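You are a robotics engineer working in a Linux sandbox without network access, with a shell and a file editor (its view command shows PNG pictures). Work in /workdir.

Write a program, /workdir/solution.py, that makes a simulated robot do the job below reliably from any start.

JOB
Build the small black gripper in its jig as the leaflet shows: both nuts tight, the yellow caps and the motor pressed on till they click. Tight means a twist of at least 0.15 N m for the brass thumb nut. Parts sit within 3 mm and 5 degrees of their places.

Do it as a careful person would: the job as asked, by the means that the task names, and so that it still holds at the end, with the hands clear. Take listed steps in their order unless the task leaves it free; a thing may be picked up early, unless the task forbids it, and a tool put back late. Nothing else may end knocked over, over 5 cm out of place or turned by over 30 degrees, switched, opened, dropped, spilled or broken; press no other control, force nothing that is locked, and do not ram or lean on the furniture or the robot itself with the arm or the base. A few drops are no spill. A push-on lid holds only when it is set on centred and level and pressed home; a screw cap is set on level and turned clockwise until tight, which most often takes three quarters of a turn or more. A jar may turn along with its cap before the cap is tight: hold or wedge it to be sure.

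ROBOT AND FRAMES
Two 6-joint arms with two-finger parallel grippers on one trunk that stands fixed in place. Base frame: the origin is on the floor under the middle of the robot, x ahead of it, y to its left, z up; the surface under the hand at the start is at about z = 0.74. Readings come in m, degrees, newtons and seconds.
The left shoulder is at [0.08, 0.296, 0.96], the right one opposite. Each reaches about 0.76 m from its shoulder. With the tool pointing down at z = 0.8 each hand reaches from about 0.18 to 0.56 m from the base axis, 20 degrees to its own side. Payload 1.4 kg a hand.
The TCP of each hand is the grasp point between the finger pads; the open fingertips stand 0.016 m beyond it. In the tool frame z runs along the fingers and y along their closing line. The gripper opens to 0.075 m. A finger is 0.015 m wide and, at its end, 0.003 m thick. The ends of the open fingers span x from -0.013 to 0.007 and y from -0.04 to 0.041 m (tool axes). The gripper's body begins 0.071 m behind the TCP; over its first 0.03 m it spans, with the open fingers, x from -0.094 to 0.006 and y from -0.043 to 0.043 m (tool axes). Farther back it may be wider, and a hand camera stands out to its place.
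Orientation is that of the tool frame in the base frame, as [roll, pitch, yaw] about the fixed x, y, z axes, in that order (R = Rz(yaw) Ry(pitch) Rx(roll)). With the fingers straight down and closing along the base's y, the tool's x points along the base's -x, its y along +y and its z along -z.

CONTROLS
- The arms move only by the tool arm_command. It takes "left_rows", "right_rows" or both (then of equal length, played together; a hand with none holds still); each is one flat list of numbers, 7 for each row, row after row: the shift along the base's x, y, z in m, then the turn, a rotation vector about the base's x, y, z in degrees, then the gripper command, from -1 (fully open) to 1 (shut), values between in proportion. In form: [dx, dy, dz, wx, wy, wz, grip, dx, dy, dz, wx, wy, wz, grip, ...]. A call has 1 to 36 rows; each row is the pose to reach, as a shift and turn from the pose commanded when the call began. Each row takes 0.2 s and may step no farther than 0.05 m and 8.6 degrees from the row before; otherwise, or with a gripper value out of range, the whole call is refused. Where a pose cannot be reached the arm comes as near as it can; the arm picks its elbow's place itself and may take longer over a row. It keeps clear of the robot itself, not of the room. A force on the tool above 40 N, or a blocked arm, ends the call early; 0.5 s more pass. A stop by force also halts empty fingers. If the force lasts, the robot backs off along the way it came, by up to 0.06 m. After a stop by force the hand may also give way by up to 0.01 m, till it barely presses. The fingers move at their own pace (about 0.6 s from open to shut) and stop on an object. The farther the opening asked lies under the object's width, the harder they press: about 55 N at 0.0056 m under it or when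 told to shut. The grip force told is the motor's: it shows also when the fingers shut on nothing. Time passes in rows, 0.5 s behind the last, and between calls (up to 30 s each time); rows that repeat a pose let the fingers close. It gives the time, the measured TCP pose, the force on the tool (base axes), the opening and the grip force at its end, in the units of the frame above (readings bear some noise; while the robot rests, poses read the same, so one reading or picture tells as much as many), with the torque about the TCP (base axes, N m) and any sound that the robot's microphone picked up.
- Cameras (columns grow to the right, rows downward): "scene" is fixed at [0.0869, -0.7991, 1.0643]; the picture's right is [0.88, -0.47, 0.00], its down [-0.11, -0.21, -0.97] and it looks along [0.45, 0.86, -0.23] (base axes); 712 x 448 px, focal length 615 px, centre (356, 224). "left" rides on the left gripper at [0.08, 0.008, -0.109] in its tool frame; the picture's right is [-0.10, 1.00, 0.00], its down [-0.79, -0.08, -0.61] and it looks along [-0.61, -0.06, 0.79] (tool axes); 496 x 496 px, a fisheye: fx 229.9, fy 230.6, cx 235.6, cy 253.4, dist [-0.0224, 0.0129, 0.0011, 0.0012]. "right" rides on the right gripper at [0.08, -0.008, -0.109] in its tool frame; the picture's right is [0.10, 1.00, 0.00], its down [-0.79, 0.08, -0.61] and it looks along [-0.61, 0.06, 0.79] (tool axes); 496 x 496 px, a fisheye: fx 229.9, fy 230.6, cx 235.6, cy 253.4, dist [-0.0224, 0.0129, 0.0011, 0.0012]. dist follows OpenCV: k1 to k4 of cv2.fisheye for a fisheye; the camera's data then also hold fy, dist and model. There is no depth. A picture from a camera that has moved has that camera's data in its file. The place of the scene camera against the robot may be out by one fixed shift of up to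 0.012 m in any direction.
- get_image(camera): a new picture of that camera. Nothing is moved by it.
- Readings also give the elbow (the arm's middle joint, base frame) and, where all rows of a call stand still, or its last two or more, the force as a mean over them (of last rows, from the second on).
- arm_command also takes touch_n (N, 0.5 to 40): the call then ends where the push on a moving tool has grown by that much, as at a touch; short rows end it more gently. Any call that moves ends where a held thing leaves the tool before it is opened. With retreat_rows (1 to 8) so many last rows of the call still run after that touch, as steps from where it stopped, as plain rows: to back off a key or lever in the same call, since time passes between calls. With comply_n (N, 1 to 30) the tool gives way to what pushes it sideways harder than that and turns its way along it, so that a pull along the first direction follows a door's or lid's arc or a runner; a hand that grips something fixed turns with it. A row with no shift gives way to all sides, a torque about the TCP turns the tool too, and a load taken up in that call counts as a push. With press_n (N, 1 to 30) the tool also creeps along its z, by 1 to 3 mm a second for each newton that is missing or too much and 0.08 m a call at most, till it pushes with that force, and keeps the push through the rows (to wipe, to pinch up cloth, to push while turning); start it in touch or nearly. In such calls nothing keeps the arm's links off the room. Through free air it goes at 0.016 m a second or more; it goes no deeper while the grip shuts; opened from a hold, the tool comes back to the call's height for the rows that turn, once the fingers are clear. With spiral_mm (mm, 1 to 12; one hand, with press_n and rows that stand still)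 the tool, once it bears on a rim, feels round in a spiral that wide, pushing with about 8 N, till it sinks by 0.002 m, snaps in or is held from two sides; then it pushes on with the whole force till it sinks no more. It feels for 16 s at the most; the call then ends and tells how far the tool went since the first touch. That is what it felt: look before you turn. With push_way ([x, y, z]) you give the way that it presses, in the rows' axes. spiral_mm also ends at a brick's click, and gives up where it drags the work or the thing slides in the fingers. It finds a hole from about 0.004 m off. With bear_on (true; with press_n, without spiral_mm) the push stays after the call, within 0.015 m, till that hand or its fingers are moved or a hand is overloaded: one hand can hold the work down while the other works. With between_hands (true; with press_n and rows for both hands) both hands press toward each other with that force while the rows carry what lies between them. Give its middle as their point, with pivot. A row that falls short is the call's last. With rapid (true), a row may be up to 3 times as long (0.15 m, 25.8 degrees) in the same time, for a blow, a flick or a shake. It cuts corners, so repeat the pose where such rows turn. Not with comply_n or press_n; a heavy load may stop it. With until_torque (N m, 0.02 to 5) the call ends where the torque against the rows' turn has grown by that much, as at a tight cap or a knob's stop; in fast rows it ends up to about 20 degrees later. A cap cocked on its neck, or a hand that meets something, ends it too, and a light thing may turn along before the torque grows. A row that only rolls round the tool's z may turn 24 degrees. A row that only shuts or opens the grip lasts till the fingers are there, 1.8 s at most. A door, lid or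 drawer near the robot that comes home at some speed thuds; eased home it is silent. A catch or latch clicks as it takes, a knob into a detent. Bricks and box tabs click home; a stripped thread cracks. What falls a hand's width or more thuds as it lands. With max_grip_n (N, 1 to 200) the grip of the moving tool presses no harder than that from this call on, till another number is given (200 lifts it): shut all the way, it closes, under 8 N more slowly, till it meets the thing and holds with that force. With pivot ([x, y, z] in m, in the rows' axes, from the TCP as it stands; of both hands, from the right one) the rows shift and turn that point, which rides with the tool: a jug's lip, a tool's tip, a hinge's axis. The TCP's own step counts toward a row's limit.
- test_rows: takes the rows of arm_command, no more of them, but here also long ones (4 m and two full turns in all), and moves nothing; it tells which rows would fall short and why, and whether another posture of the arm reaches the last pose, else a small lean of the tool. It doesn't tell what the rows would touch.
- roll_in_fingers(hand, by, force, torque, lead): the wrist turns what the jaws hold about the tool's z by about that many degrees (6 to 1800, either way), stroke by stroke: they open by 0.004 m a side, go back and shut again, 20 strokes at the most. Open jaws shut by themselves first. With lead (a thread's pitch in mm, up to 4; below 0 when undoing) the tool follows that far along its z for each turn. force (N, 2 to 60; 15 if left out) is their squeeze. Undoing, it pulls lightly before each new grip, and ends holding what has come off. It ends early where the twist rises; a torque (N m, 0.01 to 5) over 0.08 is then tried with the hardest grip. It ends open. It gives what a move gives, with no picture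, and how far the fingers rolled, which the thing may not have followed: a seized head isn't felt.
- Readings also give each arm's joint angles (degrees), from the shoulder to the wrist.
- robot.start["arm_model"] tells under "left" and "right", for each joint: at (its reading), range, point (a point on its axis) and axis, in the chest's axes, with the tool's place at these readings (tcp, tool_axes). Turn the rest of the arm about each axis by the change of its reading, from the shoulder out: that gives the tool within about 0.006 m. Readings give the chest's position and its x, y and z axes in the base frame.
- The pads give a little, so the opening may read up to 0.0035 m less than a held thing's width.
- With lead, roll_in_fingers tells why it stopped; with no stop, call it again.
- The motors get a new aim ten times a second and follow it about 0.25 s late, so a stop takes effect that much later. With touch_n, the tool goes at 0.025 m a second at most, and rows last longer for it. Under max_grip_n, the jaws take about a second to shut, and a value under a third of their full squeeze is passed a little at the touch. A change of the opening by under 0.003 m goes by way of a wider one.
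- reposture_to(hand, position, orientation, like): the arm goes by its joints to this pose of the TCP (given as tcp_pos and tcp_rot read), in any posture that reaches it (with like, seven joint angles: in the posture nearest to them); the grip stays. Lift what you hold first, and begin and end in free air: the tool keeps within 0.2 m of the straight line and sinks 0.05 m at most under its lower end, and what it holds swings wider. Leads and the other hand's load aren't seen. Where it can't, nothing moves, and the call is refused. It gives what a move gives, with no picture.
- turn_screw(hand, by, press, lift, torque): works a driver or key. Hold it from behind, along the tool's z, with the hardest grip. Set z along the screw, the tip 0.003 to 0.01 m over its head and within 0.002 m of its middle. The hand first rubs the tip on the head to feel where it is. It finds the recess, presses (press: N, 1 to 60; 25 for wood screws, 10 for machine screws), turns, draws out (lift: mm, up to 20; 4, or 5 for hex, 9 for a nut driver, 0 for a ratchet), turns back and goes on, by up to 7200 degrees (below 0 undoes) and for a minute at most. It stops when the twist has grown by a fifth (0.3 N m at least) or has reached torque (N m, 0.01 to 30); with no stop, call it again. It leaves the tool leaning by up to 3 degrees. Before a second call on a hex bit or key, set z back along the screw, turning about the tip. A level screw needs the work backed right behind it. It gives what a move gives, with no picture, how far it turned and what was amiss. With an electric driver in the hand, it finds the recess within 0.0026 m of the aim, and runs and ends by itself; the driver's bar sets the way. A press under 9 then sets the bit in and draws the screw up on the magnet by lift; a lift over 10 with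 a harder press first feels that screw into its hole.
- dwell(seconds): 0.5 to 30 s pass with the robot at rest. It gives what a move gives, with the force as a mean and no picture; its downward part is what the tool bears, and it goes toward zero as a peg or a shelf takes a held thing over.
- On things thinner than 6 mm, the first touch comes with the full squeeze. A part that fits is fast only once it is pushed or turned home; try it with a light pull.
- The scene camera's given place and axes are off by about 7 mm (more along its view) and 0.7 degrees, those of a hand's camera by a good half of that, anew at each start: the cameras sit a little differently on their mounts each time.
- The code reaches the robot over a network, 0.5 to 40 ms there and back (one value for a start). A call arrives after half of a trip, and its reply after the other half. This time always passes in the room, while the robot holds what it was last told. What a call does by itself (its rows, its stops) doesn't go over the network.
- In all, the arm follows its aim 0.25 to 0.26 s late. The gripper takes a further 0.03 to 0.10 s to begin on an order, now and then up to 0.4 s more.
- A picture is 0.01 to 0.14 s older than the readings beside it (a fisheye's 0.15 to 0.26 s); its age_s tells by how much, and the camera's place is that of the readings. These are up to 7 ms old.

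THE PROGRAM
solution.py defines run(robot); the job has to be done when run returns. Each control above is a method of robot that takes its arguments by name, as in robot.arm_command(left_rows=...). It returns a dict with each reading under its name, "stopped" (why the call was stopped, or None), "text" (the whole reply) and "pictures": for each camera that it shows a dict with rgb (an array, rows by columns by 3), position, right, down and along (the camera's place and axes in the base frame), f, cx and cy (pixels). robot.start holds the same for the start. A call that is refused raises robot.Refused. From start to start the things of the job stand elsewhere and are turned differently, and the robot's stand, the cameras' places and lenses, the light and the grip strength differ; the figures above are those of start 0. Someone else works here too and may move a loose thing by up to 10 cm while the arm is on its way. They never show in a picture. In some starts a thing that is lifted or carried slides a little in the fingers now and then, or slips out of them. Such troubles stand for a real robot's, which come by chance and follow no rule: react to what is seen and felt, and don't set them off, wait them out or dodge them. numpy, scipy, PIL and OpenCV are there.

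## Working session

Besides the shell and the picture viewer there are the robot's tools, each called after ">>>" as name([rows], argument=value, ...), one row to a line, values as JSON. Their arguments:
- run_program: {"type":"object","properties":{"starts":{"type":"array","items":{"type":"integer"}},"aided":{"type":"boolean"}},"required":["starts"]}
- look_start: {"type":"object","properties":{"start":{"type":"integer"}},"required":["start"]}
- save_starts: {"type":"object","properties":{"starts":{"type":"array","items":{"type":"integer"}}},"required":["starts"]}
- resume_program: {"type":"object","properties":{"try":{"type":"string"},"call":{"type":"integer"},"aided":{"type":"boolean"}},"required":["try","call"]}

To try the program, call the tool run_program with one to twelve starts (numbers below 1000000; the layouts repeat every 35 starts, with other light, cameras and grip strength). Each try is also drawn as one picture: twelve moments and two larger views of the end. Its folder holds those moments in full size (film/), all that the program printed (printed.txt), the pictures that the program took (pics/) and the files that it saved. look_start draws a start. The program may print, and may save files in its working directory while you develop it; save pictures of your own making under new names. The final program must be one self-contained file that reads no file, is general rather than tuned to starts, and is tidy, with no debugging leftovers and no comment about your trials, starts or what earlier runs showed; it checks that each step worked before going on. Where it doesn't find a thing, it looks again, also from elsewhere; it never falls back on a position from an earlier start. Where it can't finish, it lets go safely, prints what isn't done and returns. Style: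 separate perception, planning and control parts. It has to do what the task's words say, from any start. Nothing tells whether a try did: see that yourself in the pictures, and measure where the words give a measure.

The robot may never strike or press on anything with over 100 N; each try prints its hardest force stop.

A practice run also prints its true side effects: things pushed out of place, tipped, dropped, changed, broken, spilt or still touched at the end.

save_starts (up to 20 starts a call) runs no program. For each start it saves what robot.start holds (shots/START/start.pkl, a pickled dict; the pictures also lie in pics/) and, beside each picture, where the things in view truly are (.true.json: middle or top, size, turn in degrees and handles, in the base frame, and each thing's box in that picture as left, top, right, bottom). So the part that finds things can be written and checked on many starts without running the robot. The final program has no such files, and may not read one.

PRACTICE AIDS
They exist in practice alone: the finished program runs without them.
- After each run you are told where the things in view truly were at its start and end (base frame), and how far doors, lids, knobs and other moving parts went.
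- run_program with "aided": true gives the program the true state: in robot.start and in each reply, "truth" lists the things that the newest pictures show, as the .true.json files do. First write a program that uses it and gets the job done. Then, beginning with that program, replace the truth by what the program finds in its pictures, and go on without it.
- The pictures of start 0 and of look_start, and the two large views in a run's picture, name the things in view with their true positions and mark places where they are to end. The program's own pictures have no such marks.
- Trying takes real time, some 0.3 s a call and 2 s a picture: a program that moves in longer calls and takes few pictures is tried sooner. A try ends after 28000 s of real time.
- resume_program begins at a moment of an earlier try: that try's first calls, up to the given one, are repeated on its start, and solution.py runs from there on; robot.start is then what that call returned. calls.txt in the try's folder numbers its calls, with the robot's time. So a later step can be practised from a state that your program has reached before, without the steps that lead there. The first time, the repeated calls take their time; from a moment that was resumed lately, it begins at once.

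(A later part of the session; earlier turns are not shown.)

```bash
cd /workdir && cat src/g_bench.py src/h_terrain.py
```

```text
# ======================================================================================
# Perception: the work in the jig, and the part in the hand
# ======================================================================================

UNITS = np.r_[[MM] * 3, [DEG] * 3]
CAMERA_SPREAD = np.array([1.5, 1.5, 1.5, 0.3, 0.3, 0.3]) * UNITS


class Freedom:
    """How far a thing may be from where it is thought: six spreads about a pivot's axes."""

    def __init__(self, thing, spread, pivot=None):
        self.thing, self.spread = thing, np.asarray(spread)
        self.pivot = pose(thing.middle) if pivot is None else pivot
        self.from_pivot = inverse(self.pivot) @ thing.place

    def place(self, step):
        return self.pivot @ nudged(np.eye(4), step) @ self.from_pivot

    def trials(self):
        """Steps that cover the likely poses, on those axes that move the thing's edges noticeably."""
        pitches = MM / np.r_[1, 1, 1, [length(apply(self.from_pivot, self.thing.kind.shape.points)).max()] * 3]
        return lattice(*[(2.5 * spread, max(pitch, spread / 3)) if spread > 0.8 * pitch else None
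                         for spread, pitch in zip(self.spread, pitches)])


def play_of(part):
    """The freedom that a part keeps in its seat; a finger swings a little about its two pins."""
    if part.kind in (LEFT_FINGER, RIGHT_FINGER):
        return Freedom(part, np.array([0.25, 0.25, 0.01, 0.01, 0.01, 1.6]) * UNITS, part.place @ pose((0, 12 * MM, 0)))
    return Freedom(part, np.array([0.5, 0.5, 0.01, 0.01, 0.01, 0.8]) * UNITS)


def blockers_in(view, things):
    return [view.own_hand()] + [(thing.kind.shape, inverse(view.camera) @ thing.place) for thing in things]


def fit_thing(view, freedom, others=()):
    """The thing as the view shows it, scored by its edges. The others may hide some of it."""
    into, trials = inverse(view.camera), freedom.trials()
    sighting = Sighting(view, freedom.thing.kind.shape, lambda x: into @ freedom.place(x), blockers_in(view, others))
    start, _ = sweep([sighting], np.zeros(6), trials, penalties=0.004 * length(trials / freedom.spread) ** 2)
    x, _ = align([sighting], freedom.spread, start, (4, 3))
    DEBUG(fit=(view, [sighting], x))
    return Thing(freedom.thing.kind, freedom.place(x), sighting.support)


def least_score(kind):
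    """How well a part has to show on the work to be believed. Black hardly stands out there, and metal matches many edges."""
    if kind.upright in (BODY, COVER, LEFT_FINGER, RIGHT_FINGER):
        return 0.28
    return 0.48 if kind.tone in ("steel", "brass") else 0.4


def fit_seated(view, kind, seat, others):
    """A part that has been let go at its seat. Returns it as seen, and the verdict: right, askew or unseen."""
    snug, free = (fit_thing(view, Freedom(Thing(kind, seat), np.array(spread) * UNITS, seat), others)
                  for spread in ([0.4, 0.4, 0.7, 0.5, 0.5, 1.5], [2, 2, 1.5, 0.5, 0.5, 5 if kind.period else 0.01]))
    turned = abs(wrapped(yaw_of(free.place) - yaw_of(seat), kind.period or 1e-3)) > 4 * DEG and free.score > snug.score - 0.02
    if max(snug.score, free.score) < least_score(kind):
        return free, "unseen"
    if snug.score > max(0.28, free.score - 0.12) and not turned:
        return free, "right"
    return free, "askew" if free.score > 0.4 else "unseen"


def unexplained(view, things, grid, table):
    """A mask of the pixels that look down on the table, and show neither the hand, an edge of a thing nor the jig's lettering."""
    eye, rays = view.camera[:3, 3], view.rays(np.indices(view.rgb.shape[:2]).T) @ view.camera[:3, :3].T
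    mask = view.free_pixels() * table[grid.cells(eye + rays * (TABLE - eye[2]) / np.minimum(rays[..., 2:], -0.01))]
    for thing in things:
        sighting = Sighting(view, thing.kind.shape, inverse(view.camera).dot, blockers_in(view, set(things) - {thing}))
        sighting.choose_edges(thing.place)
        columns, rows = sighting.pixels.round().astype(int).T
        mask[rows, columns] = 0
        if thing.kind is JIG:
            cv2.fillConvexPoly(mask, view.pixels_of(apply(thing.place, JIG_LETTERING)).astype(np.int32), 0)
    return cv2.erode(mask, np.ones((5, 5)))


def best_shown(kind, places, masks):
    """Of poses that are turned about alike, the one whose edges show best. masks maps views to the pixels that count."""
    scores = np.zeros(len(places))
    for view, mask in masks.items():
        seen = inverse(view.camera) @ places
        sighting = Sighting(view, kind.shape, inverse(view.camera).dot)
        sighting.choose_edges(places[len(places) // 2])
        if sighting.count >= 6:
            some = np.random.default_rng(0).permutation(sighting.count)[:120]
            pixels = view.project(np.inner(sighting.edges.points[some], seen[:, :3, :3]) + seen[:, :3, 3])
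            strength = view.edge_strength(pixels, sighting.normals[some], sighting.edges.materials[some], 1.3)
            scores += np.average((clearness(strength) - 0.25) * sample(mask, pixels), 0, sighting.share[some]) * sighting.share.sum()
    return Thing(kind, places[scores.argmax()], scores.max())


def jiggled(guess, masks):
    """The pose near the guess, at any slant, in which the part's edges show best."""
    random = np.random.default_rng(0)
    for scale in (1, 1, 0.7, 0.5, 0.35, 0.25, 0.15):
        steps = random.normal(size=(701, 6)) * np.array([3, 3, 3, 7, 7, 4]) * UNITS * scale
        steps[len(steps) // 2] = 0
        moves = many_poses(guess.middle + steps[:, :3], steps[:, 3:])
        guess = best_shown(guess.kind, moves @ pose(-guess.middle) @ guess.place, masks)
    return guess


def fit_freely(guess, views, others):
    """A part very near the guess, at any slant, as the views show it."""
    def sighting(view):
        return Sighting(view, guess.kind.shape, lambda x: inverse(view.camera) @ freedom.place(x), blockers_in(view, others))

    freedom = Freedom(guess, np.array([1, 1, 1, 2, 2, 2]) * UNITS)
    sightings = [sighting(view) for view in views]
    x, _ = align(sightings, freedom.spread, None, (4, 3))
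    return Thing(guess.kind, freedom.place(x), mean_support(sightings), sum(sighting.share.sum() for sighting in sightings))


def best_fit(guesses, masks, things):
    """The likeliest of the fits that start from the guesses."""
    def likelihood(fit):
        return best_shown(fit.kind, fit.place[None], masks).score * fit.score ** 2 * (1.25 if fit.kind is fit.kind.upright else 1)

    FITS[:] = [(guess, fit, likelihood(fit)) for guess in guesses for fit in [fit_freely(jiggled(guess, masks), masks, things)]]  # dev
    return max(FITS, key=lambda fit: fit[2])[1]  # dev
    return max((fit_freely(jiggled(guess, masks), masks, things) for guess in guesses), key=likelihood)


def find_on_work(rests, masks, things):
    """The likeliest pose of a part that lies on the things. Each of the rests is a kind, with poses that it may have."""
    guesses = sorted((best_shown(kind, places, masks) for kind, places in rests), key=lambda guess: -guess.score)
    kinds = [guess.kind for guess in guesses]
    return best_fit([guess for rank, guess in enumerate(guesses) if rank < 16 or kinds[:rank].count(guess.kind) < 8], masks, things)


FITS = []  # dev
def fit_work(view, jig, bases, others):
    """Corrects the view's camera against the jig. Returns the bases, fitted within their play."""
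    freedoms = [play_of(base) for base in bases]
    things, camera = {jig, *bases, *others}, view.camera

    def sighting(i, thing):
        def pose_of(x):
            return inverse(nudged(camera, x[:6])) @ (freedoms[i - 1].place(x[6 * i:6 * i + 6]) if i else jig.place)

        return Sighting(view, thing.kind.shape, pose_of, blockers_in(view, things - {thing}), np.unique(np.r_[:6, 6 * i:6 * i + 6]))

    sightings = [sighting(i, thing) for i, thing in enumerate([jig] + bases)]
    spread = np.concatenate([CAMERA_SPREAD] + [freedom.spread for freedom in freedoms])
    x, _ = align(sightings[:1], spread, None, (6,))
    x, _ = align(sightings, spread, x, (6, 4, 3))
    DEBUG(fit=(view, sightings, x))
    view.camera = nudged(camera, x[:6])
    return [Thing(base.kind, view.camera @ seen.pose_of(x), seen.support) for base, seen in zip(bases, sightings[1:])]


# ======================================================================================
# Planning: what stands in a hand's way
# ======================================================================================

FINGER_TIP = np.array([(FINGER_FRONT, 0, 16 * MM), (-4 * MM, 0, 16 * MM)])
PAD_POINT = np.array([1.5 * MM, 0, 12 * MM])
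SPARE_ROOM = 9 * MM


@functools.lru_cache(maxsize=None)
def hand_points(opening_mm):
    """Points on the fingers, and with some room to spare on the gripper's body and its camera."""
    points = []
    for z in np.array([16, 14, 12, 9, 6, 2, -2, -7, -12, -19, -27, -37, -48]) * MM:
        back, inner, outer = (np.interp(-z, -FINGER_SECTIONS[:, 0], FINGER_SECTIONS[:, i]) for i in (1, 2, 3))
        across = [side * (opening_mm * MM / 2 + y) for side in (-1, 1) for y in (inner, outer)]
        points += itertools.product(np.linspace(back, FINGER_FRONT, min(8, int(2 + (FINGER_FRONT - back) / (5 * MM)))), across, [z])
    across, half_width = np.linspace(-1, 1, 9), opening_mm * MM / 2 + 0.031
    points += itertools.product(np.linspace(-0.1, 0.014, 5), across * half_width, [-0.05])
    points += itertools.product(np.linspace(-0.1, 0.014, 5), across * max(half_width, 0.048), [-0.072, -0.095])
    points += itertools.product((-0.085, -0.044, -0.003), (-0.04, 0, 0.04), np.linspace(-0.25, -0.12, 6))
    points += itertools.product((0.04, 0.062, 0.08, 0.098), (-0.026, 0, 0.026), (-0.125, -0.097))
    return np.array(points, np.float32)


class Terrain:
    """The heights of all that is on the table in millimetres, widened by several margins."""

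    GRID = Grid((0.1, -0.8), (0.95, 0.8), MM)
    COARSE = Grid((0.102, -0.798), (0.95, 0.8), 5 * MM)
    MARGINS = (1, 3, 5)
    PATCH = 0.088

    def __init__(self, surroundings, things):
        heights = np.clip(surroundings / MM, 0, 255).astype(np.uint8)
        self.heights = cv2.resize(heights, self.GRID.shape[::-1], interpolation=cv2.INTER_NEAREST)
        x, y = self.GRID.axes
        self.heights[np.ix_(x < PEDESTAL_FRONT, abs(y) < PEDESTAL_SIDE)] = PEDESTAL_HEIGHT / MM
        for thing in things:
            points = apply(thing.place, thing.kind.shape.roof)
            np.maximum.at(self.heights, self.GRID.cells(points), np.clip((points[:, 2] - TABLE) / MM, 1, 255).astype(np.uint8))
        self.layers = [cv2.dilate(self.heights, cv2.getStructuringElement(cv2.MORPH_ELLIPSE, (2 * margin + 1,) * 2))
                       for margin in self.MARGINS]

    def clearance(self, tools, points):
        """For each pose of the tool, how many of the margins its points keep; 0 is a collision."""
        places = points @ np.float32(np.swapaxes(tools[:, :3, :3], 1, 2)) + np.float32(tools[:, None, :3, 3])
        cells, heights = self.GRID.cells(places), (places[..., 2] - TABLE) / MM
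        return sum((layer[cells] <= np.maximum(heights, 0) + 0.5).all(1) & (heights.min(1) > -SPARE_ROOM / MM) for layer in self.layers)

    def level_under(self, kind, place):
        """The height at which a part would come to rest if it were lowered from the place."""
        return TABLE + self.heights[self.GRID.cells(apply(place, kind.shape.sole))].max() * MM

    def resting_poses(self, shape, spots, yaw):
        """How a part that is turned by yaw comes to rest over each of the spots: at the slant that brings it lowest."""
        ring = 2.5 * MM * np.array([(1, 0, 0), (0, 1, 0), (-1, 0, 0), (0, -1, 0)])
        inward = (shape.height_at(shape.sole[:, None] + ring) > shape.low[2]).sum(1)
        centred = flat_pose(0, 0, 0, yaw) @ pose(-shape.sole.mean(0))
        feet = apply(centred, shape.sole[inward == inward.max()][::2])[:, :2]
        step, slopes = MM / 8, lattice((0.64, 0.08), (0.64, 0.08))
        grounds = self.heights[self.GRID.cells(feet[:, None] + spots)].astype(np.int16) * 8
        levels = np.array([(grounds - np.int16(feet @ slope / step)[:, None]).max(0) for slope in slopes]) * step
        x, y = slopes[(levels + 0.5 * MM * length(slopes)[:, None]).argmin(0)].T
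        slants = unit(np.c_[y, -x, 0 * x]) * np.arctan(np.hypot(x, y))[:, None]
        return many_poses(np.c_[spots, TABLE + levels.min(0)], slants) @ centred

    def rests_near(self, kind, point):
        """Yields the ways in which a fallen part may lie in the patch round the point: a side, with poses of one turn."""
        spots = point + lattice((self.PATCH / 2, 4 * MM), (self.PATCH / 2, 4 * MM))
        for side in sides_of(kind):
            for yaw in np.arange(0, side.period or 1e-6, 5 * MM / side.shape.radius):
                yield side, self.resting_poses(side.shape, spots, yaw)

    def room(self, table):
        """For each coarse cell, how far it is to the next thing or to the table's edge."""
        taken = cv2.dilate(self.heights, np.ones((5, 5)))[2::5, 2::5] > 0
        return ndimage.distance_transform_edt(table & ~taken) * self.COARSE.cell


def limb_points(arm, tool):
    """A rough cloud of points on the hand and the forearm."""
    swing, shoulder, elbow, wrist, *_ = arm.backward(tool)
    upper = arm.base + rot_z(swing) @ (SHOULDER_OUT + UPPER_ARM * np.sin(shoulder), 0, UPPER_ARM * np.cos(shoulder))
    lower = apply(tool, -FLANGE)
    middle = lower - rot_z(swing) @ rot_y(shoulder + elbow + wrist) @ (0, 0, WRIST)
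    spine = np.vstack([np.linspace(upper, middle, 7), lower, apply(tool, (-0.044, 0, -0.13))])
    return np.vstack([apply(tool, hand_points(70)[::3]), (spine[:, None] + 0.045 * np.r_[np.eye(3), -np.eye(3)]).reshape(-1, 3)])
```

```bash
cd /workdir && cat src/i_grasps.py src/j_routes.py
```

```text
# ======================================================================================
# Planning: the leaflet's steps, and grasps that take a part to its seat
# ======================================================================================


class Step:
    """A part's seat in the jig (mm, degrees), and how far it goes down over its pins.

    The anchors are what it has to meet, each as the label of an earlier step and a point.
    """

    def __init__(self, label, kind, at, level, yaw, depth, anchors):
        self.label, self.kind, self.depth = label, kind, depth * MM
        self.seat = flat_pose(*np.multiply(at, MM), level * MM, yaw * DEG)
        self.anchors = [(base, np.r_[point, level] * MM) for base, point in anchors]


def leaflet_steps():
    sides = {"left": np.array([-1, 1]), "right": np.array([1, 1])}
    knuckle, joint = GEAR_PIN + LINK_ARM, IDLER_PIN + LINK_ARM
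    steps = [Step("body", BODY, (0, 0), 0, 0, 5, [("jig", (0, 0))])]
    for name, kinds, at in (("gear link", (BRASS_LINK, STEEL_LINK), GEAR_PIN), ("idler link", (IDLER, IDLER), IDLER_PIN)):
        steps += [Step(f"{side} {name}", kind, at * flip, 8, 90 + (LINK_ANGLE - 90) * flip[0], 12.5,
                       [("body", at * flip)] * 9 + [("jig", (at + LINK_ARM) * flip)])
                  for (side, flip), kind in zip(sides.items(), kinds)]
    steps += [Step("sensor", SENSOR, SENSOR_SEAT, 8, 0, 6, [("body", SENSOR_SEAT)]),
              Step("pinion", PINION, PINION_PIN, 8, 0, 7, [("body", PINION_PIN)])]
    steps += [Step(f"{side} finger", kind, knuckle * flip, 16.3, 0, 15.5,
                   [(f"{side} gear link", knuckle * flip), (f"{side} idler link", joint * flip)])
              for (side, flip), kind in zip(sides.items(), (LEFT_FINGER, RIGHT_FINGER))]
    steps += [Step(f"{side} {name} cap", CAP, at * flip, 24.5, 0, 7.3, [(f"{side} {name} link", at * flip)])
              for side, flip in sides.items() for name, at in (("idler", joint), ("gear", knuckle))]
    steps += [Step(f"{side} pad", PAD, (knuckle + FINGER_TAB) * flip, 23.3, 0, 18, [(f"{side} finger", (knuckle + FINGER_TAB) * flip)])
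              for side, flip in sides.items()]
    steps += [Step("cover", COVER, (0, 0), 17, 0, 17, [("body", STUD * flip) for flip in sides.values()])]
    steps += [Step(f"{side} nut", NUT, STUD * flip, 29, 0, 6, [("body", STUD * flip)]) for side, flip in sides.items()]
    return {step.label: step for step in steps + [Step("motor", MOTOR, PINION_PIN, 17.8, 0, 12, [("body", PINION_PIN)])]}


STEPS = leaflet_steps()


def is_exposed(label, built):
    """Whether the step's part could be knocked out of its seat, given the labels of all steps that are done."""
    held = {base for other in built for base, _ in STEPS[other].anchors} | ({"sensor", "pinion"} if "cover" in built else set())
    return label not in held and STEPS[label].kind not in (CAP, COVER, NUT, MOTOR)


def seat_on(step, jig, bases):
    """The step's seat, moved along with the parts that it rests on."""
    drawn = np.array([point for _, point in step.anchors])
    found = np.array([apply(inverse(jig.place) @ bases[base].place @ inverse(STEPS[base].seat), point) if base in bases else point
                      for base, point in step.anchors])
    found[:, 2] = drawn[:, 2]
    turn = np.angle(complex(*(found[-1] - found[0])[:2]) * complex(*(drawn[-1] - drawn[0])[:2]).conjugate() + 1e-12)
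    return jig.place @ pose(found.mean(0), rot_z(turn)) @ pose(-drawn.mean(0)) @ step.seat


def flats(at, heading, width, level=0, cost=0.0):
    """Holds on two parallel faces: place (mm), heading (degrees), width, finger tips' level, cost."""
    return [(at, heading + turn, width, level, cost) for turn in (0, 180)]


def all_round(at, width, level, cost=0.0, pitch=20, first=0):
    return [(at, heading, width, level, cost) for heading in np.arange(first, first + 360, pitch)]


def mirrored_holds(holds):
    return [((-x, y), 180 - heading, *rest) for (x, y), heading, *rest in holds]


WING_HOLDS = flats((28, -14), 0, 54) + flats((-28, -14), 0, 54)
PIN_HOLDS = all_round((42, 0), 5.8, 10.5, 1.6)
GEAR_LINK_HOLDS = flats((29, 0), 0, 13, 2.5, 0.3) + all_round((0, 0), 34.5, 0, 0, 22.5, 5.75) + PIN_HOLDS
FINGER_HOLDS = (flats((-4.2, 12), 109.1, 14.8) + flats((-18.1, 38), 125, 14, cost=0.4)
                + flats(FINGER_TAB, 90, 6, 11, 1.2) + flats(FINGER_TAB, 0, 22, 11, 1.5))
HOLDS = {
    BODY: WING_HOLDS + flats((0, -53), 90, 29, 6) + flats((0, 22), 90, 34, cost=0.4),
    BRASS_LINK: GEAR_LINK_HOLDS,
    STEEL_LINK: GEAR_LINK_HOLDS,
    IDLER: flats((15, 0), 0, 13) + flats((22, 0), 0, 13, 2.5, 0.3) + flats((3, 0), 0, 13, cost=3) + PIN_HOLDS,
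    SENSOR: [((0, 0), 0, 14, 0, 0), ((0, 0), 90, 24, 0, 0)],
    PINION: [((0, 0), heading, 8, 10.5, 0) for heading in (0, 18)] + [((0, 0), 0, 22.5, 0, 5)],
    LEFT_FINGER: mirrored_holds(FINGER_HOLDS),
    RIGHT_FINGER: FINGER_HOLDS,
    CAP: [((0, 0), 0, 13.6, 2, 0)],
    PAD: [((0, 0), 90, 15, 2, 0), ((0, 0), 0, 30, 2, 0.1), ((0, -8), 90, 15, 2, 3)],
    COVER: WING_HOLDS + flats((0, 22), 90, 34, cost=0.4) + flats((44, -14), 0, 54, cost=1.5) + flats((-44, -14), 0, 54, cost=1.5),
    NUT: [((0, 0), 0, 23.5, 3, 0)],
    MOTOR: [((0, 0), 0, 26.6, 22, 0)],
}
TILTS = np.array([-37, -30, -20, -10, 0, 10, 17, 24, 30, 35, 40, 45, 50]) * DEG
FAR_TILTS = np.array([52, 54, 55.5, 57, 60, 63]) * DEG
FLATTEST_TILT = 54 * DEG
CAMERA_LEVER = 0.163
HOVER = 0.05
STROKE_STEP = 7 * DEG
LAST_DROP = 0.5 * MM

# How much wider than a part the fingers open: to take it from the table, to take it from
# among other things, to let it go, and to turn freely round a nut.
ROOMY, CRAMPED, RELEASE, NUT_SPARE = 14 * MM, 7 * MM, 6 * MM, 12 * MM


class Grasp:
    """A hand, and its tool's pose in the part's frame.

    A grasp that comes askew to the faces turns the part as it shuts, by an uncertain angle.
    One that leans beyond the flattest tilt has to hold the part higher up, or the hand's camera
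    meets the table. Such awkward grasps only fetch a part from where no other reaches it.
    """

    def __init__(self, hand, hold, tilt, skew):
        at, heading, width, level, cost = hold
        self.hand, self.tilt, self.width = hand, tilt, width * MM
        self.level = max(level * MM, (tilt - FLATTEST_TILT) * CAMERA_LEVER)
        self.awkward = skew != 0 or tilt > TILTS[-1]
        self.round = width in (5.8, 8, 34.5)
        self.span = self.width + 0.5 * MM * abs(skew)
        self.cost = cost + 0.6 * ((tilt - 8 * DEG) / (40 * DEG)) ** 2 + max(tilt / DEG - 50, 0) + 0.15 * abs(skew)
        turn = tool_rotation((heading + skew) * DEG, tilt)
        pad = turn @ PAD_POINT
        lowest = (FINGER_TIP @ turn.T)[:, 2].min()
        self.tool = pose(np.r_[np.multiply(at, MM) - pad[:2], self.level - lowest], turn)

    def opening(self, spare):
        return min(self.span + spare, FULL_OPENING)

    def suits(self, shape):
        """Whether enough of the part lies between the fingers, and the hand keeps clear of the rest."""
        between = apply(self.tool, PAD_POINT + np.linspace(-0.5, 0.5, 9)[:, None] * (0, self.width, 0))
        points = apply(self.tool, hand_points(round(self.opening(2 * MM) / MM)))
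        clear = shape.height_at(points) <= np.maximum(points[:, 2], 0) + 0.5 * MM
        return clear.all() and shape.height_at(between).max() > self.level + 4 * MM


def holds_of(kind):
    """The holds on a part; on a toppled one, those of its holds that still close about level."""
    if kind in HOLDS:
        return HOLDS[kind]
    holds = set()
    for at, heading, width, level, _ in HOLDS[kind.upright]:
        across = rot_z(heading * DEG)[:, 1]
        top = kind.upright.shape.height_at((np.r_[at, 0] + np.linspace(-0.5, 0.5, 9)[:, None] * width * across) * MM).max()
        x, y, z = apply(kind.rest, np.r_[at, level / 2] * MM + top / 2 * UP) / MM
        across = kind.rest[:3, :3] @ across
        if abs(across[2]) < 0.5:
            holds.update(flats((x, y), round(np.arctan2(-across[0], across[1]) / DEG) % 180, width, max(z - 6.5, 0)))
    return sorted(holds)


def turns_onto(kind, side):
    """Poses over a spot in which a toppled part, turned about the fingers' closing line, drops onto that side."""
    poses, most = [], TILTS[-1] - TILTS[0]
    for heading in {hold[1] % 180 for hold in holds_of(kind)}:
        ahead, aside, up = rot_z(-heading * DEG) @ kind.rest[:3, :3] @ side.rest[2, :3]
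        if abs(aside) < 0.3 and up > -0.2:
            turn = rot_y(np.clip(np.arctan2(-ahead, up), -most, most)) @ rot_z(-heading * DEG)
            poses.append(pose(np.r_[-turn[:2] @ kind.shape.middle, 2 * MM - (kind.shape.points @ turn[2]).min()], turn))
    return poses


def righting_turns(kind):
    """The turns that bring a toppled part as near to upright as one carry can."""
    sides = sorted(sides_of(kind.upright), key=lambda side: tilt_of(side.rest))
    return next(filter(None, (turns_onto(kind, side) for side in sides if tilt_of(side.rest) < tilt_of(kind.rest) - 5 * DEG)), [])


@functools.lru_cache(maxsize=None)
def grasps_of(kind, awkward=False):
    tilts, skews = (np.r_[TILTS, FAR_TILTS], (0, -10, 10, -25, 25, -40, 40)) if awkward else (TILTS, (0,))
    grasps = (Grasp(*choice) for choice in itertools.product(HANDS, holds_of(kind), tilts, skews))
    return [grasp for grasp in grasps if grasp.awkward == awkward and grasp.suits(kind.shape)]


def alike(kind, place):
    """All poses in which a part of the kind looks the same as at the place."""
    return [place @ flat_pose(0, 0, 0, yaw) for yaw in np.arange(0, 2 * np.pi - 1e-6, kind.period or 20 * DEG)]


def grasp_costs(arms, terrain, grasps, places, spare):
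    """The cost of each grasp (columns) on the part at each place (rows); infinite if impossible."""
    tools = np.array(places)[:, None] @ np.array([grasp.tool for grasp in grasps])
    costs = np.full(tools.shape[:2], np.inf)
    for hand, opening in {(grasp.hand, grasp.opening(spare)) for grasp in grasps}:
        group = np.flatnonzero([(grasp.hand, grasp.opening(spare)) == (hand, opening) for grasp in grasps])
        leeway = np.minimum(arms[hand].leeway(tools[:, group]), arms[hand].leeway(pose(HOVER * UP) @ tools[:, group]))
        rows, columns = np.nonzero(leeway > 3 * DEG)
        clearance = terrain.clearance(tools[rows, group[columns]], hand_points(round(opening / MM)))
        costs[rows, group[columns]] = (np.array([np.inf, 1.0, 0.3, 0.0])[clearance]
                                       + np.maximum(1 - leeway[rows, columns] / (25 * DEG), 0) ** 2)
    return costs + [grasp.cost for grasp in grasps]


def resting_spots(terrain, table, kind):
    """Poses at free spots across the table, over which a part's middle can be put down."""
    room, places = terrain.room(table), terrain.COARSE.places
    need, spots = kind.shape.radius + 8 * MM, []
    for wish in ((0.33, 0.0), (0.38, 0.17), (0.38, -0.17), (0.4, 0.33), (0.4, -0.33)):
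        liking = np.where(room > need, np.minimum(room - need, 0.025) - 0.25 * length(places - wish), -np.inf)
        if liking.max() > -0.04:
            spots.append(places.reshape(-1, 2)[liking.argmax()])
    return [flat_pose(*spot, TABLE, yaw) for spot in spots for yaw in np.arange(0, kind.period or 1e-6, 30 * DEG)]


class Transfer:
    """One carry: the part, the grasp, the part's poses before and after, and the cost of the whole way."""

    def __init__(self, part, grasp, source, goal, final, cost):
        self.part, self.grasp, self.source, self.goal, self.final, self.cost = part, grasp, source, goal, final, cost


def plan_transfer(arms, terrain, table, part, seat, failed=()):
    """The first carry on the best way to the seat, by way of the table if need be; None if there is no way.

    A toppled part is turned over instead. The failed grasps are shunned.
    """
    kind, grasps, spots = part.kind, grasps_of(part.kind), resting_spots(terrain, table, part.kind)
    upright = kind is kind.upright
    starts = alike(kind, raised(part.place, LAST_DROP + part.on_table * (TABLE - part.place[2, 3])))
    goals = alike(kind, raised(seat, LAST_DROP)) if upright else [spot @ turn for turn in righting_turns(kind) for spot in spots]
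    if not goals or not grasps:
        return None
    stops, spares = [starts, goals], (ROOMY if part.on_table else CRAMPED, RELEASE)
    if grasp_costs(arms, terrain, grasps, starts, spares[0]).min() > 4:
        awkward = grasps_of(kind, True)
        grasps = grasps + list(itertools.compress(awkward, np.isfinite(grasp_costs(arms, terrain, awkward, starts, spares[0]).min(0))))
    penalties = [1.5 * failed.count(grasp) for grasp in grasps]
    tables = [grasp_costs(arms, terrain, grasps, places, spare) for places, spare in zip(stops, spares)]
    tables[1] = 2 * tables[1] + [np.inf if grasp.awkward else 2 * (grasp.tilt > 42 * DEG) for grasp in grasps]
    if not part.on_table or (tables[0].min(0) + tables[1].min(0)).min() > tables[0].min() + tables[1].min() + 1:
        stops += [alike(kind, spot @ pose(-kind.shape.middle * (1, 1, 0))) for spot in spots]
        tables += [grasp_costs(arms, terrain, grasps, places, ROOMY) for places in stops[2:]]
    costs = np.array([table.min(0) for table in tables])
    carries = np.array([(row + costs + penalties).min(1) for row in costs]) + 1
    np.fill_diagonal(carries, np.inf)
    if not part.on_table:
        carries[0, 1] = np.inf
    to_go = np.where(np.arange(len(stops)) == 1, 0, np.inf)
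    for _ in range(3):
        to_go = np.minimum(to_go, (carries + to_go).min(1))
    stop = (carries[0] + to_go).argmin()
    chosen, cost = (costs[0] + costs[stop] + penalties).argmin(), carries[0, stop] + to_go[stop]
    if cost == np.inf:
        return None
    source, goal = (stops[i][tables[i][:, chosen].argmin()] for i in (0, stop))
    return Transfer(part, grasps[chosen], raised(source, -LAST_DROP), raised(goal, -LAST_DROP * (stop == 1)), upright and stop == 1, cost)


class Shove:
    """A push with the shut fingers: the tool's pose at the start, the way that it goes, and the way that the part goes."""

    def __init__(self, part, hand, start, way, shift):
        self.part, self.hand, self.start, self.way, self.shift = part, hand, start, way, shift


def shoves_of(part, arm):
    """Yields the pushes on a part that the arm can make. The hand is rolled on its side, so that it can lean and reach farther."""
    outline = apply(part.place, part.kind.shape.sole)
    middle, pushing_point = np.r_[outline.mean(0)[:2], TABLE + 5 * MM], np.array([FINGER_FRONT, 0, 12.5 * MM])
    for direction, side, slant, tilt in itertools.product(np.arange(0, 360, 10) * DEG, (-1, 1), (90, 110), (20, 45, 52, 58)):
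        ahead = rot_z(direction)[:, 0]
        turn = tool_rotation(direction - side * slant * DEG, tilt * DEG) @ rot_z(side * np.pi / 2)
        along, aside, _ = ((outline - middle) @ rot_z(direction)).T
        touch = pose(middle + along[abs(aside) < 5 * MM].min(initial=0) * ahead - turn @ pushing_point, turn)
        for run_up, distance in itertools.product((0.015, 0.03), (0.03, 0.06)):
            start, way = pose(-run_up * ahead) @ touch, (run_up + distance) * ahead
            if arm.leeway(np.array([pose(step + lift * UP) @ start for step in (0, way) for lift in (0, HOVER)])).min() > 5 * DEG:
                yield Shove(part, arm.hand, start, way, distance * ahead)


def plan_shove(arms, terrain, with_part, table, part):
    """For a part that no grasp reaches, the push that leaves it easiest to grasp; None if there is none."""
    @functools.lru_cache(maxsize=None)
    def cost(*shift):
        middle = part.middle + shift
        places = [pose(middle, rot_z(turn * DEG)) @ pose(-part.middle) @ part.place for turn in (-40, 0, 40)]
        costs = grasp_costs(arms, terrain, grasps_of(part.kind), places, ROOMY).min(1)
        return np.minimum(costs, 8).mean() + 50 * min(length((middle - arm.base)[:2]) for arm in arms.values())

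    def is_free(shove):
        tools = np.array([pose(share * shove.way) @ shove.start for share in np.linspace(0, 1, 12)])
        track = apply(part.place, part.kind.shape.sole) + np.linspace(0.3, 1, 8)[:, None, None] * shove.shift
        return with_part.clearance(tools[:1], hand_points(0))[0] > 2 and terrain.clearance(tools, hand_points(0)).min() > 2 \
            and room[terrain.COARSE.cells(track)].min() > 0

    room = terrain.room(table)
    shoves = [shove for arm in arms.values() for shove in shoves_of(part, arm)] if part.on_table and grasps_of(part.kind) else []
    return min(filter(is_free, shoves), key=lambda shove: cost(*shove.shift), default=None)


def free_strokes(arms, terrain, grasp, seat):
    """The unbroken clockwise runs of poses through which the grasp can turn a nut at the seat."""
    places = np.array([flat_pose(*seat[:3, 3], yaw) for yaw in np.arange(30, -31, -1) * STROKE_STEP])
    runs, count = ndimage.label(grasp_costs(arms, terrain, [grasp], places, NUT_SPARE)[:, 0] < grasp.cost + 0.4)
    return [places[runs == number] for number in range(1, count + 1)]


def plan_stroke(arms, terrain, seat):
    """The best grasp for running a nut down at the seat, and the nut's poses in one stroke."""
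    choices = [(grasp, places[max(0, len(places) // 2 - 13):][:27])
               for grasp in grasps_of(NUT) for places in free_strokes(arms, terrain, grasp, seat)]
    return max(choices, key=lambda choice: len(choice[1]) - 6 * choice[0].cost, default=(None, []))


# ======================================================================================
# Planning: routes and viewpoints
# ======================================================================================


def rest_pose(arm):
    return arm.station(20 * DEG * OUTWARD[arm.hand], 0.27, 0.215, 12 * DEG)


def survey_poses(arms, variant):
    """Stations from which the two hands, side by side, see the whole table; each variant has others."""
    swing, inward = ((0, 0), (-17, 0.02), (17, 0.02))[variant % 3]
    stations = [(0.27, 40, 12), (0.27, 0, 12), (0.27, -40, 12), (0.46, -30, 20), (0.48, 0, 22), (0.46, 30, 20)]
    return [{hand: arm.station((bearing + swing) * DEG, reach + inward * np.sign(0.4 - reach), 0.215, tilt * DEG)
             for hand, arm in arms.items()} for reach, bearing, tilt in stations]


def search_poses(arm, point):
    """Two stations from which a hand sees the table round the point."""
    reach = np.clip(length(point[:2] - arm.base[:2]) - 0.02, 0.27, 0.56)
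    tilt, height = np.interp(reach, (0.48, 0.56), (20, 32)), np.interp(reach, (0.48, 0.56), (0.18, 0.15))
    return [arm.station(arm.bearing(point) + swing * DEG, reach, height, tilt * DEG) for swing in (-15, 15)]


def close_up_poses(arm, point):
    """Poses from which a hand sees the point from nearby, from either side as far as the arm allows."""
    poses = []
    for side in (-1, 1):
        tools = np.array([pose(point + 0.06 * UP, tool_rotation(arm.bearing(point) + side * turn * DEG, tilt * DEG))
                          for turn, tilt in ((65, 12), (45, 22), (35, 35), (25, 45))])
        poses += list(tools[arm.leeway(tools) > 8 * DEG][:1])
    return poses


def calibration_poses(arm, jig):
    """Views of the jig from nearby, with the wrist turned in various ways."""
    side, poses = OUTWARD[arm.hand], []
    offsets = lattice((0.135, 0.03), (0.21, 0.03), (0.02, 0.02)) + (-0.06, 0, 0.12)
    for turn, tilt, roll in ((0, 35, 0), (-45, 22, 15), (-60, 15, -15), (0, 10, 0), (60, 15, 15), (45, 22, -15)):
        rotation = tool_rotation(arm.bearing(jig.middle) + turn * DEG * side, tilt * DEG, roll * DEG * side)
        tools = np.array([pose(jig.place[:3, 3] + offset, rotation) for offset in offsets])
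        tools = tools[arm.leeway(tools) > 4 * DEG]
        if len(tools):
            rays = np.array([apply(inverse(tool @ arm.mount()), jig.middle) for tool in tools])
            poses.append(tools[np.argmin(length(unit(rays) - (0, -0.5, 0.86)) + 2 * length(rays))])
    return poses


def plan_route(arm, terrain, start, goal, points, other_limb):
    """Waypoints on which the points that ride with the tool pass clear of everything, or None."""
    def drawn_back(tool, back, up, aside=0):
        return pose(up * UP - rot_z(arm.bearing(tool[:3, 3])) @ (back, aside, 0)) @ tool

    def gap(tool):
        return other_limb.query(limb_points(arm, tool), distance_upper_bound=0.1)[0].min()

    def clear(corners, margins):
        if arm.leeway(np.array(corners[1:])).min() < 1.5 * DEG:
            return False
        joints = arm.joints_for(np.array(corners))
        path = np.vstack([np.linspace(a, b, int(abs(b - a).max() / DEG) + 2) for a, b in zip(joints, joints[1:])])
        tools = np.array([arm.tool(angles) for angles in path])
        from_ends = np.minimum(*(abs(path - joints[end]).max(1) for end in (0, -1)))
        sunk = tools.copy()
        sunk[:, 2, 3] -= np.minimum(from_ends * 0.1, 12 * MM)
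        return tools[:, 2, 3].min() > tools[[0, -1], 2, 3].min() - 0.02 \
            and (terrain.clearance(sunk, points) >= np.minimum(from_ends // (1.5 * DEG), margins)).all() \
            and all(gap(tool) > least_gap for tool in tools[::4])

    least_gap = min(0.03, 0.8 * gap(start))
    detours = [(0, 0), (0, 0.03), (0.03, 0.06), (0.08, 0.02), (0.08, 0.09), (0.15, 0.15), (0.03, 0.06, 0.07), (0.03, 0.06, -0.07)]
    vias = [[drawn_back(tool, *detour) for tool, detour in zip((start, goal), pair) if any(detour)]
            for pair in sorted(itertools.product(detours, repeat=2), key=lambda pair: np.abs(np.concatenate(pair)).sum())]
    return next((via + [goal] for margins in (3, 1) for via in vias + [[rest_pose(arm)]] if clear([start, *via, goal], margins)), None)
```

```bash
cd /workdir && cat src/c_arm.py src/m_rig.py; cat dev/astray.py dev/x1.py dev/x3.py
```

```text
SHOULDER_OUT, UPPER_ARM, WRIST = 0.02, 0.264, 0.074
FOREARM, FLANGE = np.array([-0.06, 0, 0.245]), np.array([0.044, 0, 0.1663])
JOINT_STIFFNESS = np.array([80, 80, 80, 10, 10, 10])
JOINT_RANGES = np.array([(-140, 140), (-85, 115), (20, 170), (-86, 86), (-86, 86), (-116, 116)]) * DEG


def tool_rotation(heading, tilt, roll=0.0):
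    """The fingers point down, leaning by tilt towards the heading; the camera trails behind."""
    return rot_z(heading) @ rot_x(roll) @ rot_y(np.pi - tilt)


class Arm:
    """The kinematics of one arm, with the errors of its joints and of its camera's mount.

    The errors are: six joint offsets, six for the mount, the sag of three joints under the
    arm's weight, the lean of its stand, and the play of the joints.
    """

    ERROR_SPREAD = np.r_[np.array([0.8, 0.8, 0.8, 3, 3, 3]) * DEG, 4.5 * MM, 3 * MM, 4.5 * MM, [0.4 * DEG] * 3,
                         [0.8 * DEG] * 3, 0.3 * DEG, 1.0 * DEG, np.array([0.12] + [0.05] * 5) * DEG]

    def __init__(self, hand, chest):
        side = OUTWARD[hand]
        self.hand, self.base = hand, np.asarray(chest) + (0.0603, 0.3 * side, 0)
        self.drawn_mount = pose((0.0802, 0.008 * side, -0.1095),
                                rot_z(5.58 * DEG * side) @ rot_y(-37.76 * DEG) @ rot_z(np.pi / 2))
        self.errors = np.zeros(len(self.ERROR_SPREAD))

    def forward(self, joints):
        """The tool's pose for an arm without errors, which is how the robot reckons."""
        turn, position = rot_z(joints[0]), self.base
        for link, angle in zip(((SHOULDER_OUT, 0, 0), (0, 0, UPPER_ARM), FOREARM), joints[1:4]):
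            position, turn = position + turn @ link, turn @ rot_y(angle)
        position, turn = position + turn[:, 2] * WRIST, turn @ rot_x(joints[4]) @ rot_z(joints[5])
        return pose(position + turn @ FLANGE, turn)

    def backward(self, poses):
        """The inverse of forward, for any number of poses; not a number where out of reach."""
        wrist = poses[..., :3, 3] - poses[..., :3, :3] @ FLANGE - self.base
        swing = np.arctan2(wrist[..., 1], wrist[..., 0])
        cos, sin = np.cos(swing)[..., None], np.sin(swing)[..., None]
        ahead, aside = cos * poses[..., 0, :3] + sin * poses[..., 1, :3], cos * poses[..., 1, :3] - sin * poses[..., 0, :3]
        pitch = np.arctan2(ahead[..., 2], poses[..., 2, 2]) % (2 * np.pi)
        out = length(wrist[..., :2]) - SHOULDER_OUT - WRIST * np.sin(pitch)
        up = wrist[..., 2] - WRIST * np.cos(pitch)
        forearm = length(FOREARM)
        fold = (out ** 2 + up ** 2 - UPPER_ARM ** 2 - forearm ** 2) / (2 * UPPER_ARM * forearm)
        bend = np.arccos(np.where(abs(fold) <= 1, fold, np.nan))
        shoulder = np.arctan2(out, up) - np.arctan2(forearm * np.sin(bend), UPPER_ARM + forearm * np.cos(bend))
        elbow = bend - np.arctan2(FOREARM[0], FOREARM[2])
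        return np.stack([swing, shoulder, elbow, pitch - shoulder - elbow, np.arcsin(np.clip(-aside[..., 2], -1, 1)),
                         np.arctan2(aside[..., 0], aside[..., 1])], -1)

    def deviation(self, joints, errors):
        """How far the links stand off what the motors read."""
        levers = np.sin(np.cumsum(joints[..., 1:4], -1) - (0, 0.24, 0)) * (0.75, 0.48, 0.17)
        loads = np.cumsum(levers[..., ::-1], -1)[..., ::-1] * (1, 2, 6)
        deviation = np.zeros(joints.shape) + errors[:6]
        deviation[..., 1:4] += errors[12:15] * (loads - (0.9, 1.0, 0.3))
        return deviation

    def tool(self, joints, trend=0.0, errors=None):
        """The tool's true pose; trend is the way that each joint last turned."""
        errors = self.errors if errors is None else errors
        return self.lean(errors) @ self.forward(joints + self.deviation(joints, errors) - trend * errors[17:])

    def lean(self, errors):
        return pose(self.base, rot_x(errors[15]) @ rot_y(errors[16])) @ pose(-self.base)

    def mount(self, errors=None):
        return nudged(self.drawn_mount, (self.errors if errors is None else errors)[6:12])

    def joints_for(self, poses):
        """The motor angles that bring the tool truly to the poses."""
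        joints = self.backward(inverse(self.lean(self.errors)) @ poses)
        return joints - self.deviation(joints - self.errors[:6], self.errors)

    def leeway(self, poses):
        """How far the tightest joint stays from its end at the poses; negative if out of reach."""
        joints = self.joints_for(poses)
        return np.nan_to_num(np.minimum(joints - JOINT_RANGES[:, 0], JOINT_RANGES[:, 1] - joints).min(-1), nan=-1.0)

    def strain(self, joints, point, forces):
        """How far beyond their angles the soft joints have to aim to push with the forces at the point."""
        riding = apply(inverse(self.tool(joints)), point)
        levers = np.array([apply(self.tool(joints + step), riding) - point for step in np.eye(6) * 1e-4]) * 1e4
        return np.asarray(forces) @ levers.T / JOINT_STIFFNESS

    def bearing(self, point):
        return np.arctan2(point[1] - self.base[1], point[0] - self.base[0])

    def station(self, bearing, reach, height, tilt):
        """A pose that faces away from the shoulder, at a height above the table."""
        x, y, _ = self.base + rot_z(bearing) @ (reach, 0, 0)
        return pose((x, y, TABLE + height), tool_rotation(bearing, tilt))


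# ======================================================================================
# Control: moving the arms
# ======================================================================================


class Setback(Exception):
    """A step did not work out this time."""


class Lost(Setback):
    """A part is not where it was thought to be."""


class Moved(Setback):
    """A part has been found elsewhere, so that the plan for it no longer holds."""


class GivenUp(Exception):
    """The job cannot be finished."""


def within_reach(joints):
    if not np.isfinite(joints).all():
        raise Setback("a pose is out of reach")
    return joints


class Rig:
    """The robot's two arms, driven in true poses."""

    ROW_SHIFT, ROW_TURN = 0.04, 7.5 * DEG
    FRICTION = np.array([0.13, 0.42, 0.17, 0.14, 0.17, 0.18]) * DEG
    JITTER = np.array([0.12, 0.6, 1.5, 1.5, 0.5, 0.5]) * DEG

    def __init__(self, robot):
        self.robot, self.reading = robot, robot.start
        self.arms = {hand: Arm(hand, robot.start["chest position"]) for hand in HANDS}
        self.aim = {hand: self._read_pose(hand) for hand in HANDS}
        self.joints = {hand: self.arms[hand].backward(self.aim[hand]) for hand in HANDS}
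        self.trend = {hand: np.zeros(6) for hand in HANDS}
        self.grip = {hand: FULL_OPENING for hand in HANDS}
        self.lag = {hand: np.zeros(6) for hand in HANDS}
        self.heard = []

    def _read_pose(self, hand):
        turn = Rotation.from_euler("xyz", self.reading[hand + "_tcp_rot"], degrees=True)
        return pose(self.reading[hand + "_tcp_pos"], turn.as_matrix())

    def tool(self, hand):
        return self.arms[hand].tool(self.joints[hand], self.trend[hand])

    def opening(self, hand):
        return self.reading[hand + "_gripper_width"]

    def twist(self, hand, point):
        """The torque on the tool about the vertical through the point."""
        lever = self.tool(hand)[:3, 3] - point
        return self.reading[hand + "_moment"][2] + np.cross(lever, self.reading[hand + "_wrist_force"])[2]

    def has_heard(self, sound):
        return any(sound in line for line in self.heard)

    def _note(self, reading):
        self.reading = reading
        for hand, arm in self.arms.items():
            joints = arm.backward(self._read_pose(hand))
            self.trend[hand] = np.clip(self.trend[hand] + (joints - self.joints[hand]) / (0.25 * DEG), -1, 1)
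            self.joints[hand] = joints
        self.heard += [line for line in reading["text"].splitlines() if line.startswith("heard")]

    def look(self, hand):
        """A picture of the hand's camera. It is older than the readings, so the arm first has to come to rest."""
        for _ in range(4):
            before = self.tool(hand)
            self._note(self.robot.dwell(seconds=0.5))
            if length(difference(self.tool(hand), before)[:3]) < 2 * MM:
                break
        picture = self.robot.get_image(camera=hand)["pictures"][hand]
        return View(picture, self.arms[hand], self.joints[hand], self.trend[hand], self.opening(hand))

    def play(self, routes):
        """Sends routes of motor angles, one row each. Returns False if the robot cut them short."""
        count = max(len(route) for route in routes.values())
        for first in range(0, count, 36):
            rows, aims = {}, {}
            for hand, route in routes.items():
                poses = [self.arms[hand].forward(route[min(i, len(route) - 1)]) for i in range(first, min(first + 36, count))]
                steps = np.array([difference(aim, self.aim[hand]) for aim in poses]) / (1, 1, 1, DEG, DEG, DEG)
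                grips = np.full(len(poses), 1 - 2 * self.grip[hand] / FULL_OPENING)
                rows[hand + "_rows"], aims[hand] = np.c_[steps.round(7), grips].ravel().tolist(), poses[-1]
            try:
                self._note(self.robot.arm_command(**rows))
            except self.robot.Refused as refusal:
                raise Setback("the robot refused a move") from refusal
            if self.reading["stopped"] or "out of reach" in self.reading["text"]:
                self.aim.update({hand: self._read_pose(hand) for hand in routes})
                if "left the tool" in self.reading["text"]:
                    raise Lost("the part slipped out of the fingers")
                return False
            self.aim.update(aims)
        return True

    def paced(self, hand, waypoints, speed=1.0):
        """Rows that run through the motor angles from the present aim, easing in and out."""
        arm = self.arms[hand]
        corners = within_reach([arm.backward(self.aim[hand]), *waypoints])
        path = np.vstack([np.linspace(start, end, int(abs(end - start).max() / (3 * DEG)) + 2)[:-1]
                          for start, end in zip(corners, corners[1:])] + [corners[-1]])
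        poses = [arm.forward(joints) for joints in path]
        steps = np.array([difference(after, before) for before, after in zip(poses, poses[1:])])
        times = np.maximum(length(steps[:, :3]) / self.ROW_SHIFT, length(steps[:, 3:]) / self.ROW_TURN) / speed
        times = np.r_[0, np.cumsum(times + 1e-9)]
        rates = np.r_[0.5, np.ones(max(0, int(np.ceil(times[-1] - 1.3)))), 0.6, 0.2] if times[-1] > 0.4 else np.ones(1)
        moments = np.cumsum(rates) / rates.sum() * times[-1]
        return np.stack([np.interp(moments, times, angles) for angles in path.T], 1)

    def follow(self, waypoints, speed=1.0, rest=1):
        """Moves each hand through its true poses and lets it come to rest."""
        routes = {hand: self.paced(hand, self.arms[hand].joints_for(np.array(poses)), speed)
                  for hand, poses in waypoints.items()}
        if not self.play({hand: np.vstack([route] + [route[-1]] * rest) for hand, route in routes.items()}):
            raise Setback("a move was cut short")

    def aim_for(self, hand, goals):
        """The motor angles to ask for, given the joints' friction and how they lately lagged."""
        joints = self.arms[hand].joints_for(goals) + self.trend[hand] * self.arms[hand].errors[17:]
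        return within_reach(joints) + self.lag[hand] + self.FRICTION * np.tanh((joints - self.joints[hand]) / self.JITTER)

    def ease(self, hand, goal, speed, learn=0.0):
        """A fine move to a true pose. Returns the step that is left; learn tells how much to note it."""
        if self.play({hand: self.paced(hand, [self.aim_for(hand, goal)], speed)}):
            wanted, reached = self.arms[hand].joints_for(np.array([goal, self.tool(hand)]))
            self.lag[hand] += learn * np.nan_to_num((wanted - reached) / max(1, abs(wanted - reached).max() / (2 * DEG)))
        return difference(goal, self.tool(hand))

    def lift(self, hand, start, height, speed):
        """Goes straight up from the start by the height, or as far as the arm reaches."""
        tools = np.array([raised(start, share * height) for share in (0.25, 0.5, 0.75, 1)])
        for tool in tools[self.arms[hand].leeway(tools) > 0][-1:]:
            self.ease(hand, tool, speed)

    def settle(self, hand, goal):
        """Creeps up on a true pose against the joints' friction."""
        for _ in range(4):
            error = self.ease(hand, goal, 0.08, 0.5)
            if abs(error[2]) < 0.8 * MM and length(error[:2]) < 2 * MM:
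                break

    def relax(self, hand):
        """Takes the strain out of the arm, leaving it where it is."""
        self.play({hand: self.paced(hand, [self.joints[hand]], 0.4)})

    def set_grip(self, hand, opening):
        """Opens or shuts the fingers, with the arm at ease where it is."""
        self.grip[hand] = opening
        self.play({hand: [self.joints[hand]] * 4})


exec(open('/workdir/dev/load.py').read())
cv2.setNumThreads(1)
ims=[]
for run,sn,fits,name in pickle.load(open('/tmp/cases.pkl','rb')):
    if f'{run[9:]}{name[:2]}' not in sys.argv[2:]: continue
    b=state(run,sn);V,b.table=pickle.load(open(f'/tmp/case_{run}_{sn}.pkl','rb'));kind=KINDS[name];things=b.things();t=time.time()
    for v in V: fit_work(v,b.jig,[],things)
    T=Terrain(0*b.surroundings,things);masks={v:unexplained(v,things,T.COARSE,b.table) for v in V};FITS.clear()
    f=find_on_work((r for steps in lattice((1,1),(1,1)) for r in T.rests_near(kind,b.jig.middle[:2]+T.PATCH*steps)),masks,things)
    print(run,name,round(time.time()-t),'jig',(b.jig.place[:3,3]/MM).round())
    F=sorted(FITS,key=lambda f:-f[2]);F=F[:1]+[p for p in F if p[1].kind is not f.kind or length(p[1].middle-f.middle)>.006][:1]
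    for g,x,l in F: print('  ',g.kind.rest[2,2].round(1),round(l),(x.middle/MM).round(),round(yaw_of(x.place)/DEG),round(tilt_of(x.place)/DEG),round(x.score,2))
    tr=plan_transfer(b.arms,b.terrain(),b.table,f,b.jig.place@[s for s in STEPS.values() if s.kind is kind][0].seat)
    print(tr and (tr.grasp.hand,tr.grasp.width,round(tr.grasp.tilt/DEG),round(tr.cost)))
    ims+=[crop(v,f.middle,2,(380,280),[edge_pts(f.kind,f.place,v),apply(b.jig.place,np.linspace(JIG_LETTERING,np.roll(JIG_LETTERING,1,0),30).reshape(-1,3))]) for v in V[::3]]
montage(ims,4,sys.argv[1])
def experiment(b, *extra):
    try:
        if extra: b.recover()
        b.build(); DEBUG("NOTE", "DONE")
    finally: b.withdraw()
DROPS = {"body": 1, "left gear link": 1, "right gear link": 2, "cover": 2, "motor": 1}
UNTIL = {}
def experiment(b, *extra):
    real = Builder.insert; rng = np.random.default_rng(int(b.jig.place[0, 3] * 1e6))
    keep = rng.choice(list(DROPS), 3, replace=False, p=[.12, .16, .22, .3, .2]); DROPS.update({k: int(k in keep) for k in DROPS})
    def insert(self, step, load, drawn):
        if step.label in UNTIL: raise GivenUp("end of test")
        if DROPS.get(step.label):
            DROPS[step.label] -= 1
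            way = (load.part.place[:3, 3] - drawn[:3, 3]) * (1, 1, 0); off = unit(way) * rng.uniform(0, 0.09)
            self.travel(load.hand, load.tool_for(pose(off) @ drawn, HOVER), load)
            self.rig.set_grip(load.hand, min(load.grasp.width + 0.02, FULL_OPENING)); DEBUG("NOTE DROP", off / MM)
            raise Lost("dropped")
        real(self, step, load, drawn)
    Builder.insert = insert
    try:
        if extra: b.recover()
        b.build(); DEBUG("NOTE", "DONE")
    finally: b.withdraw()
```

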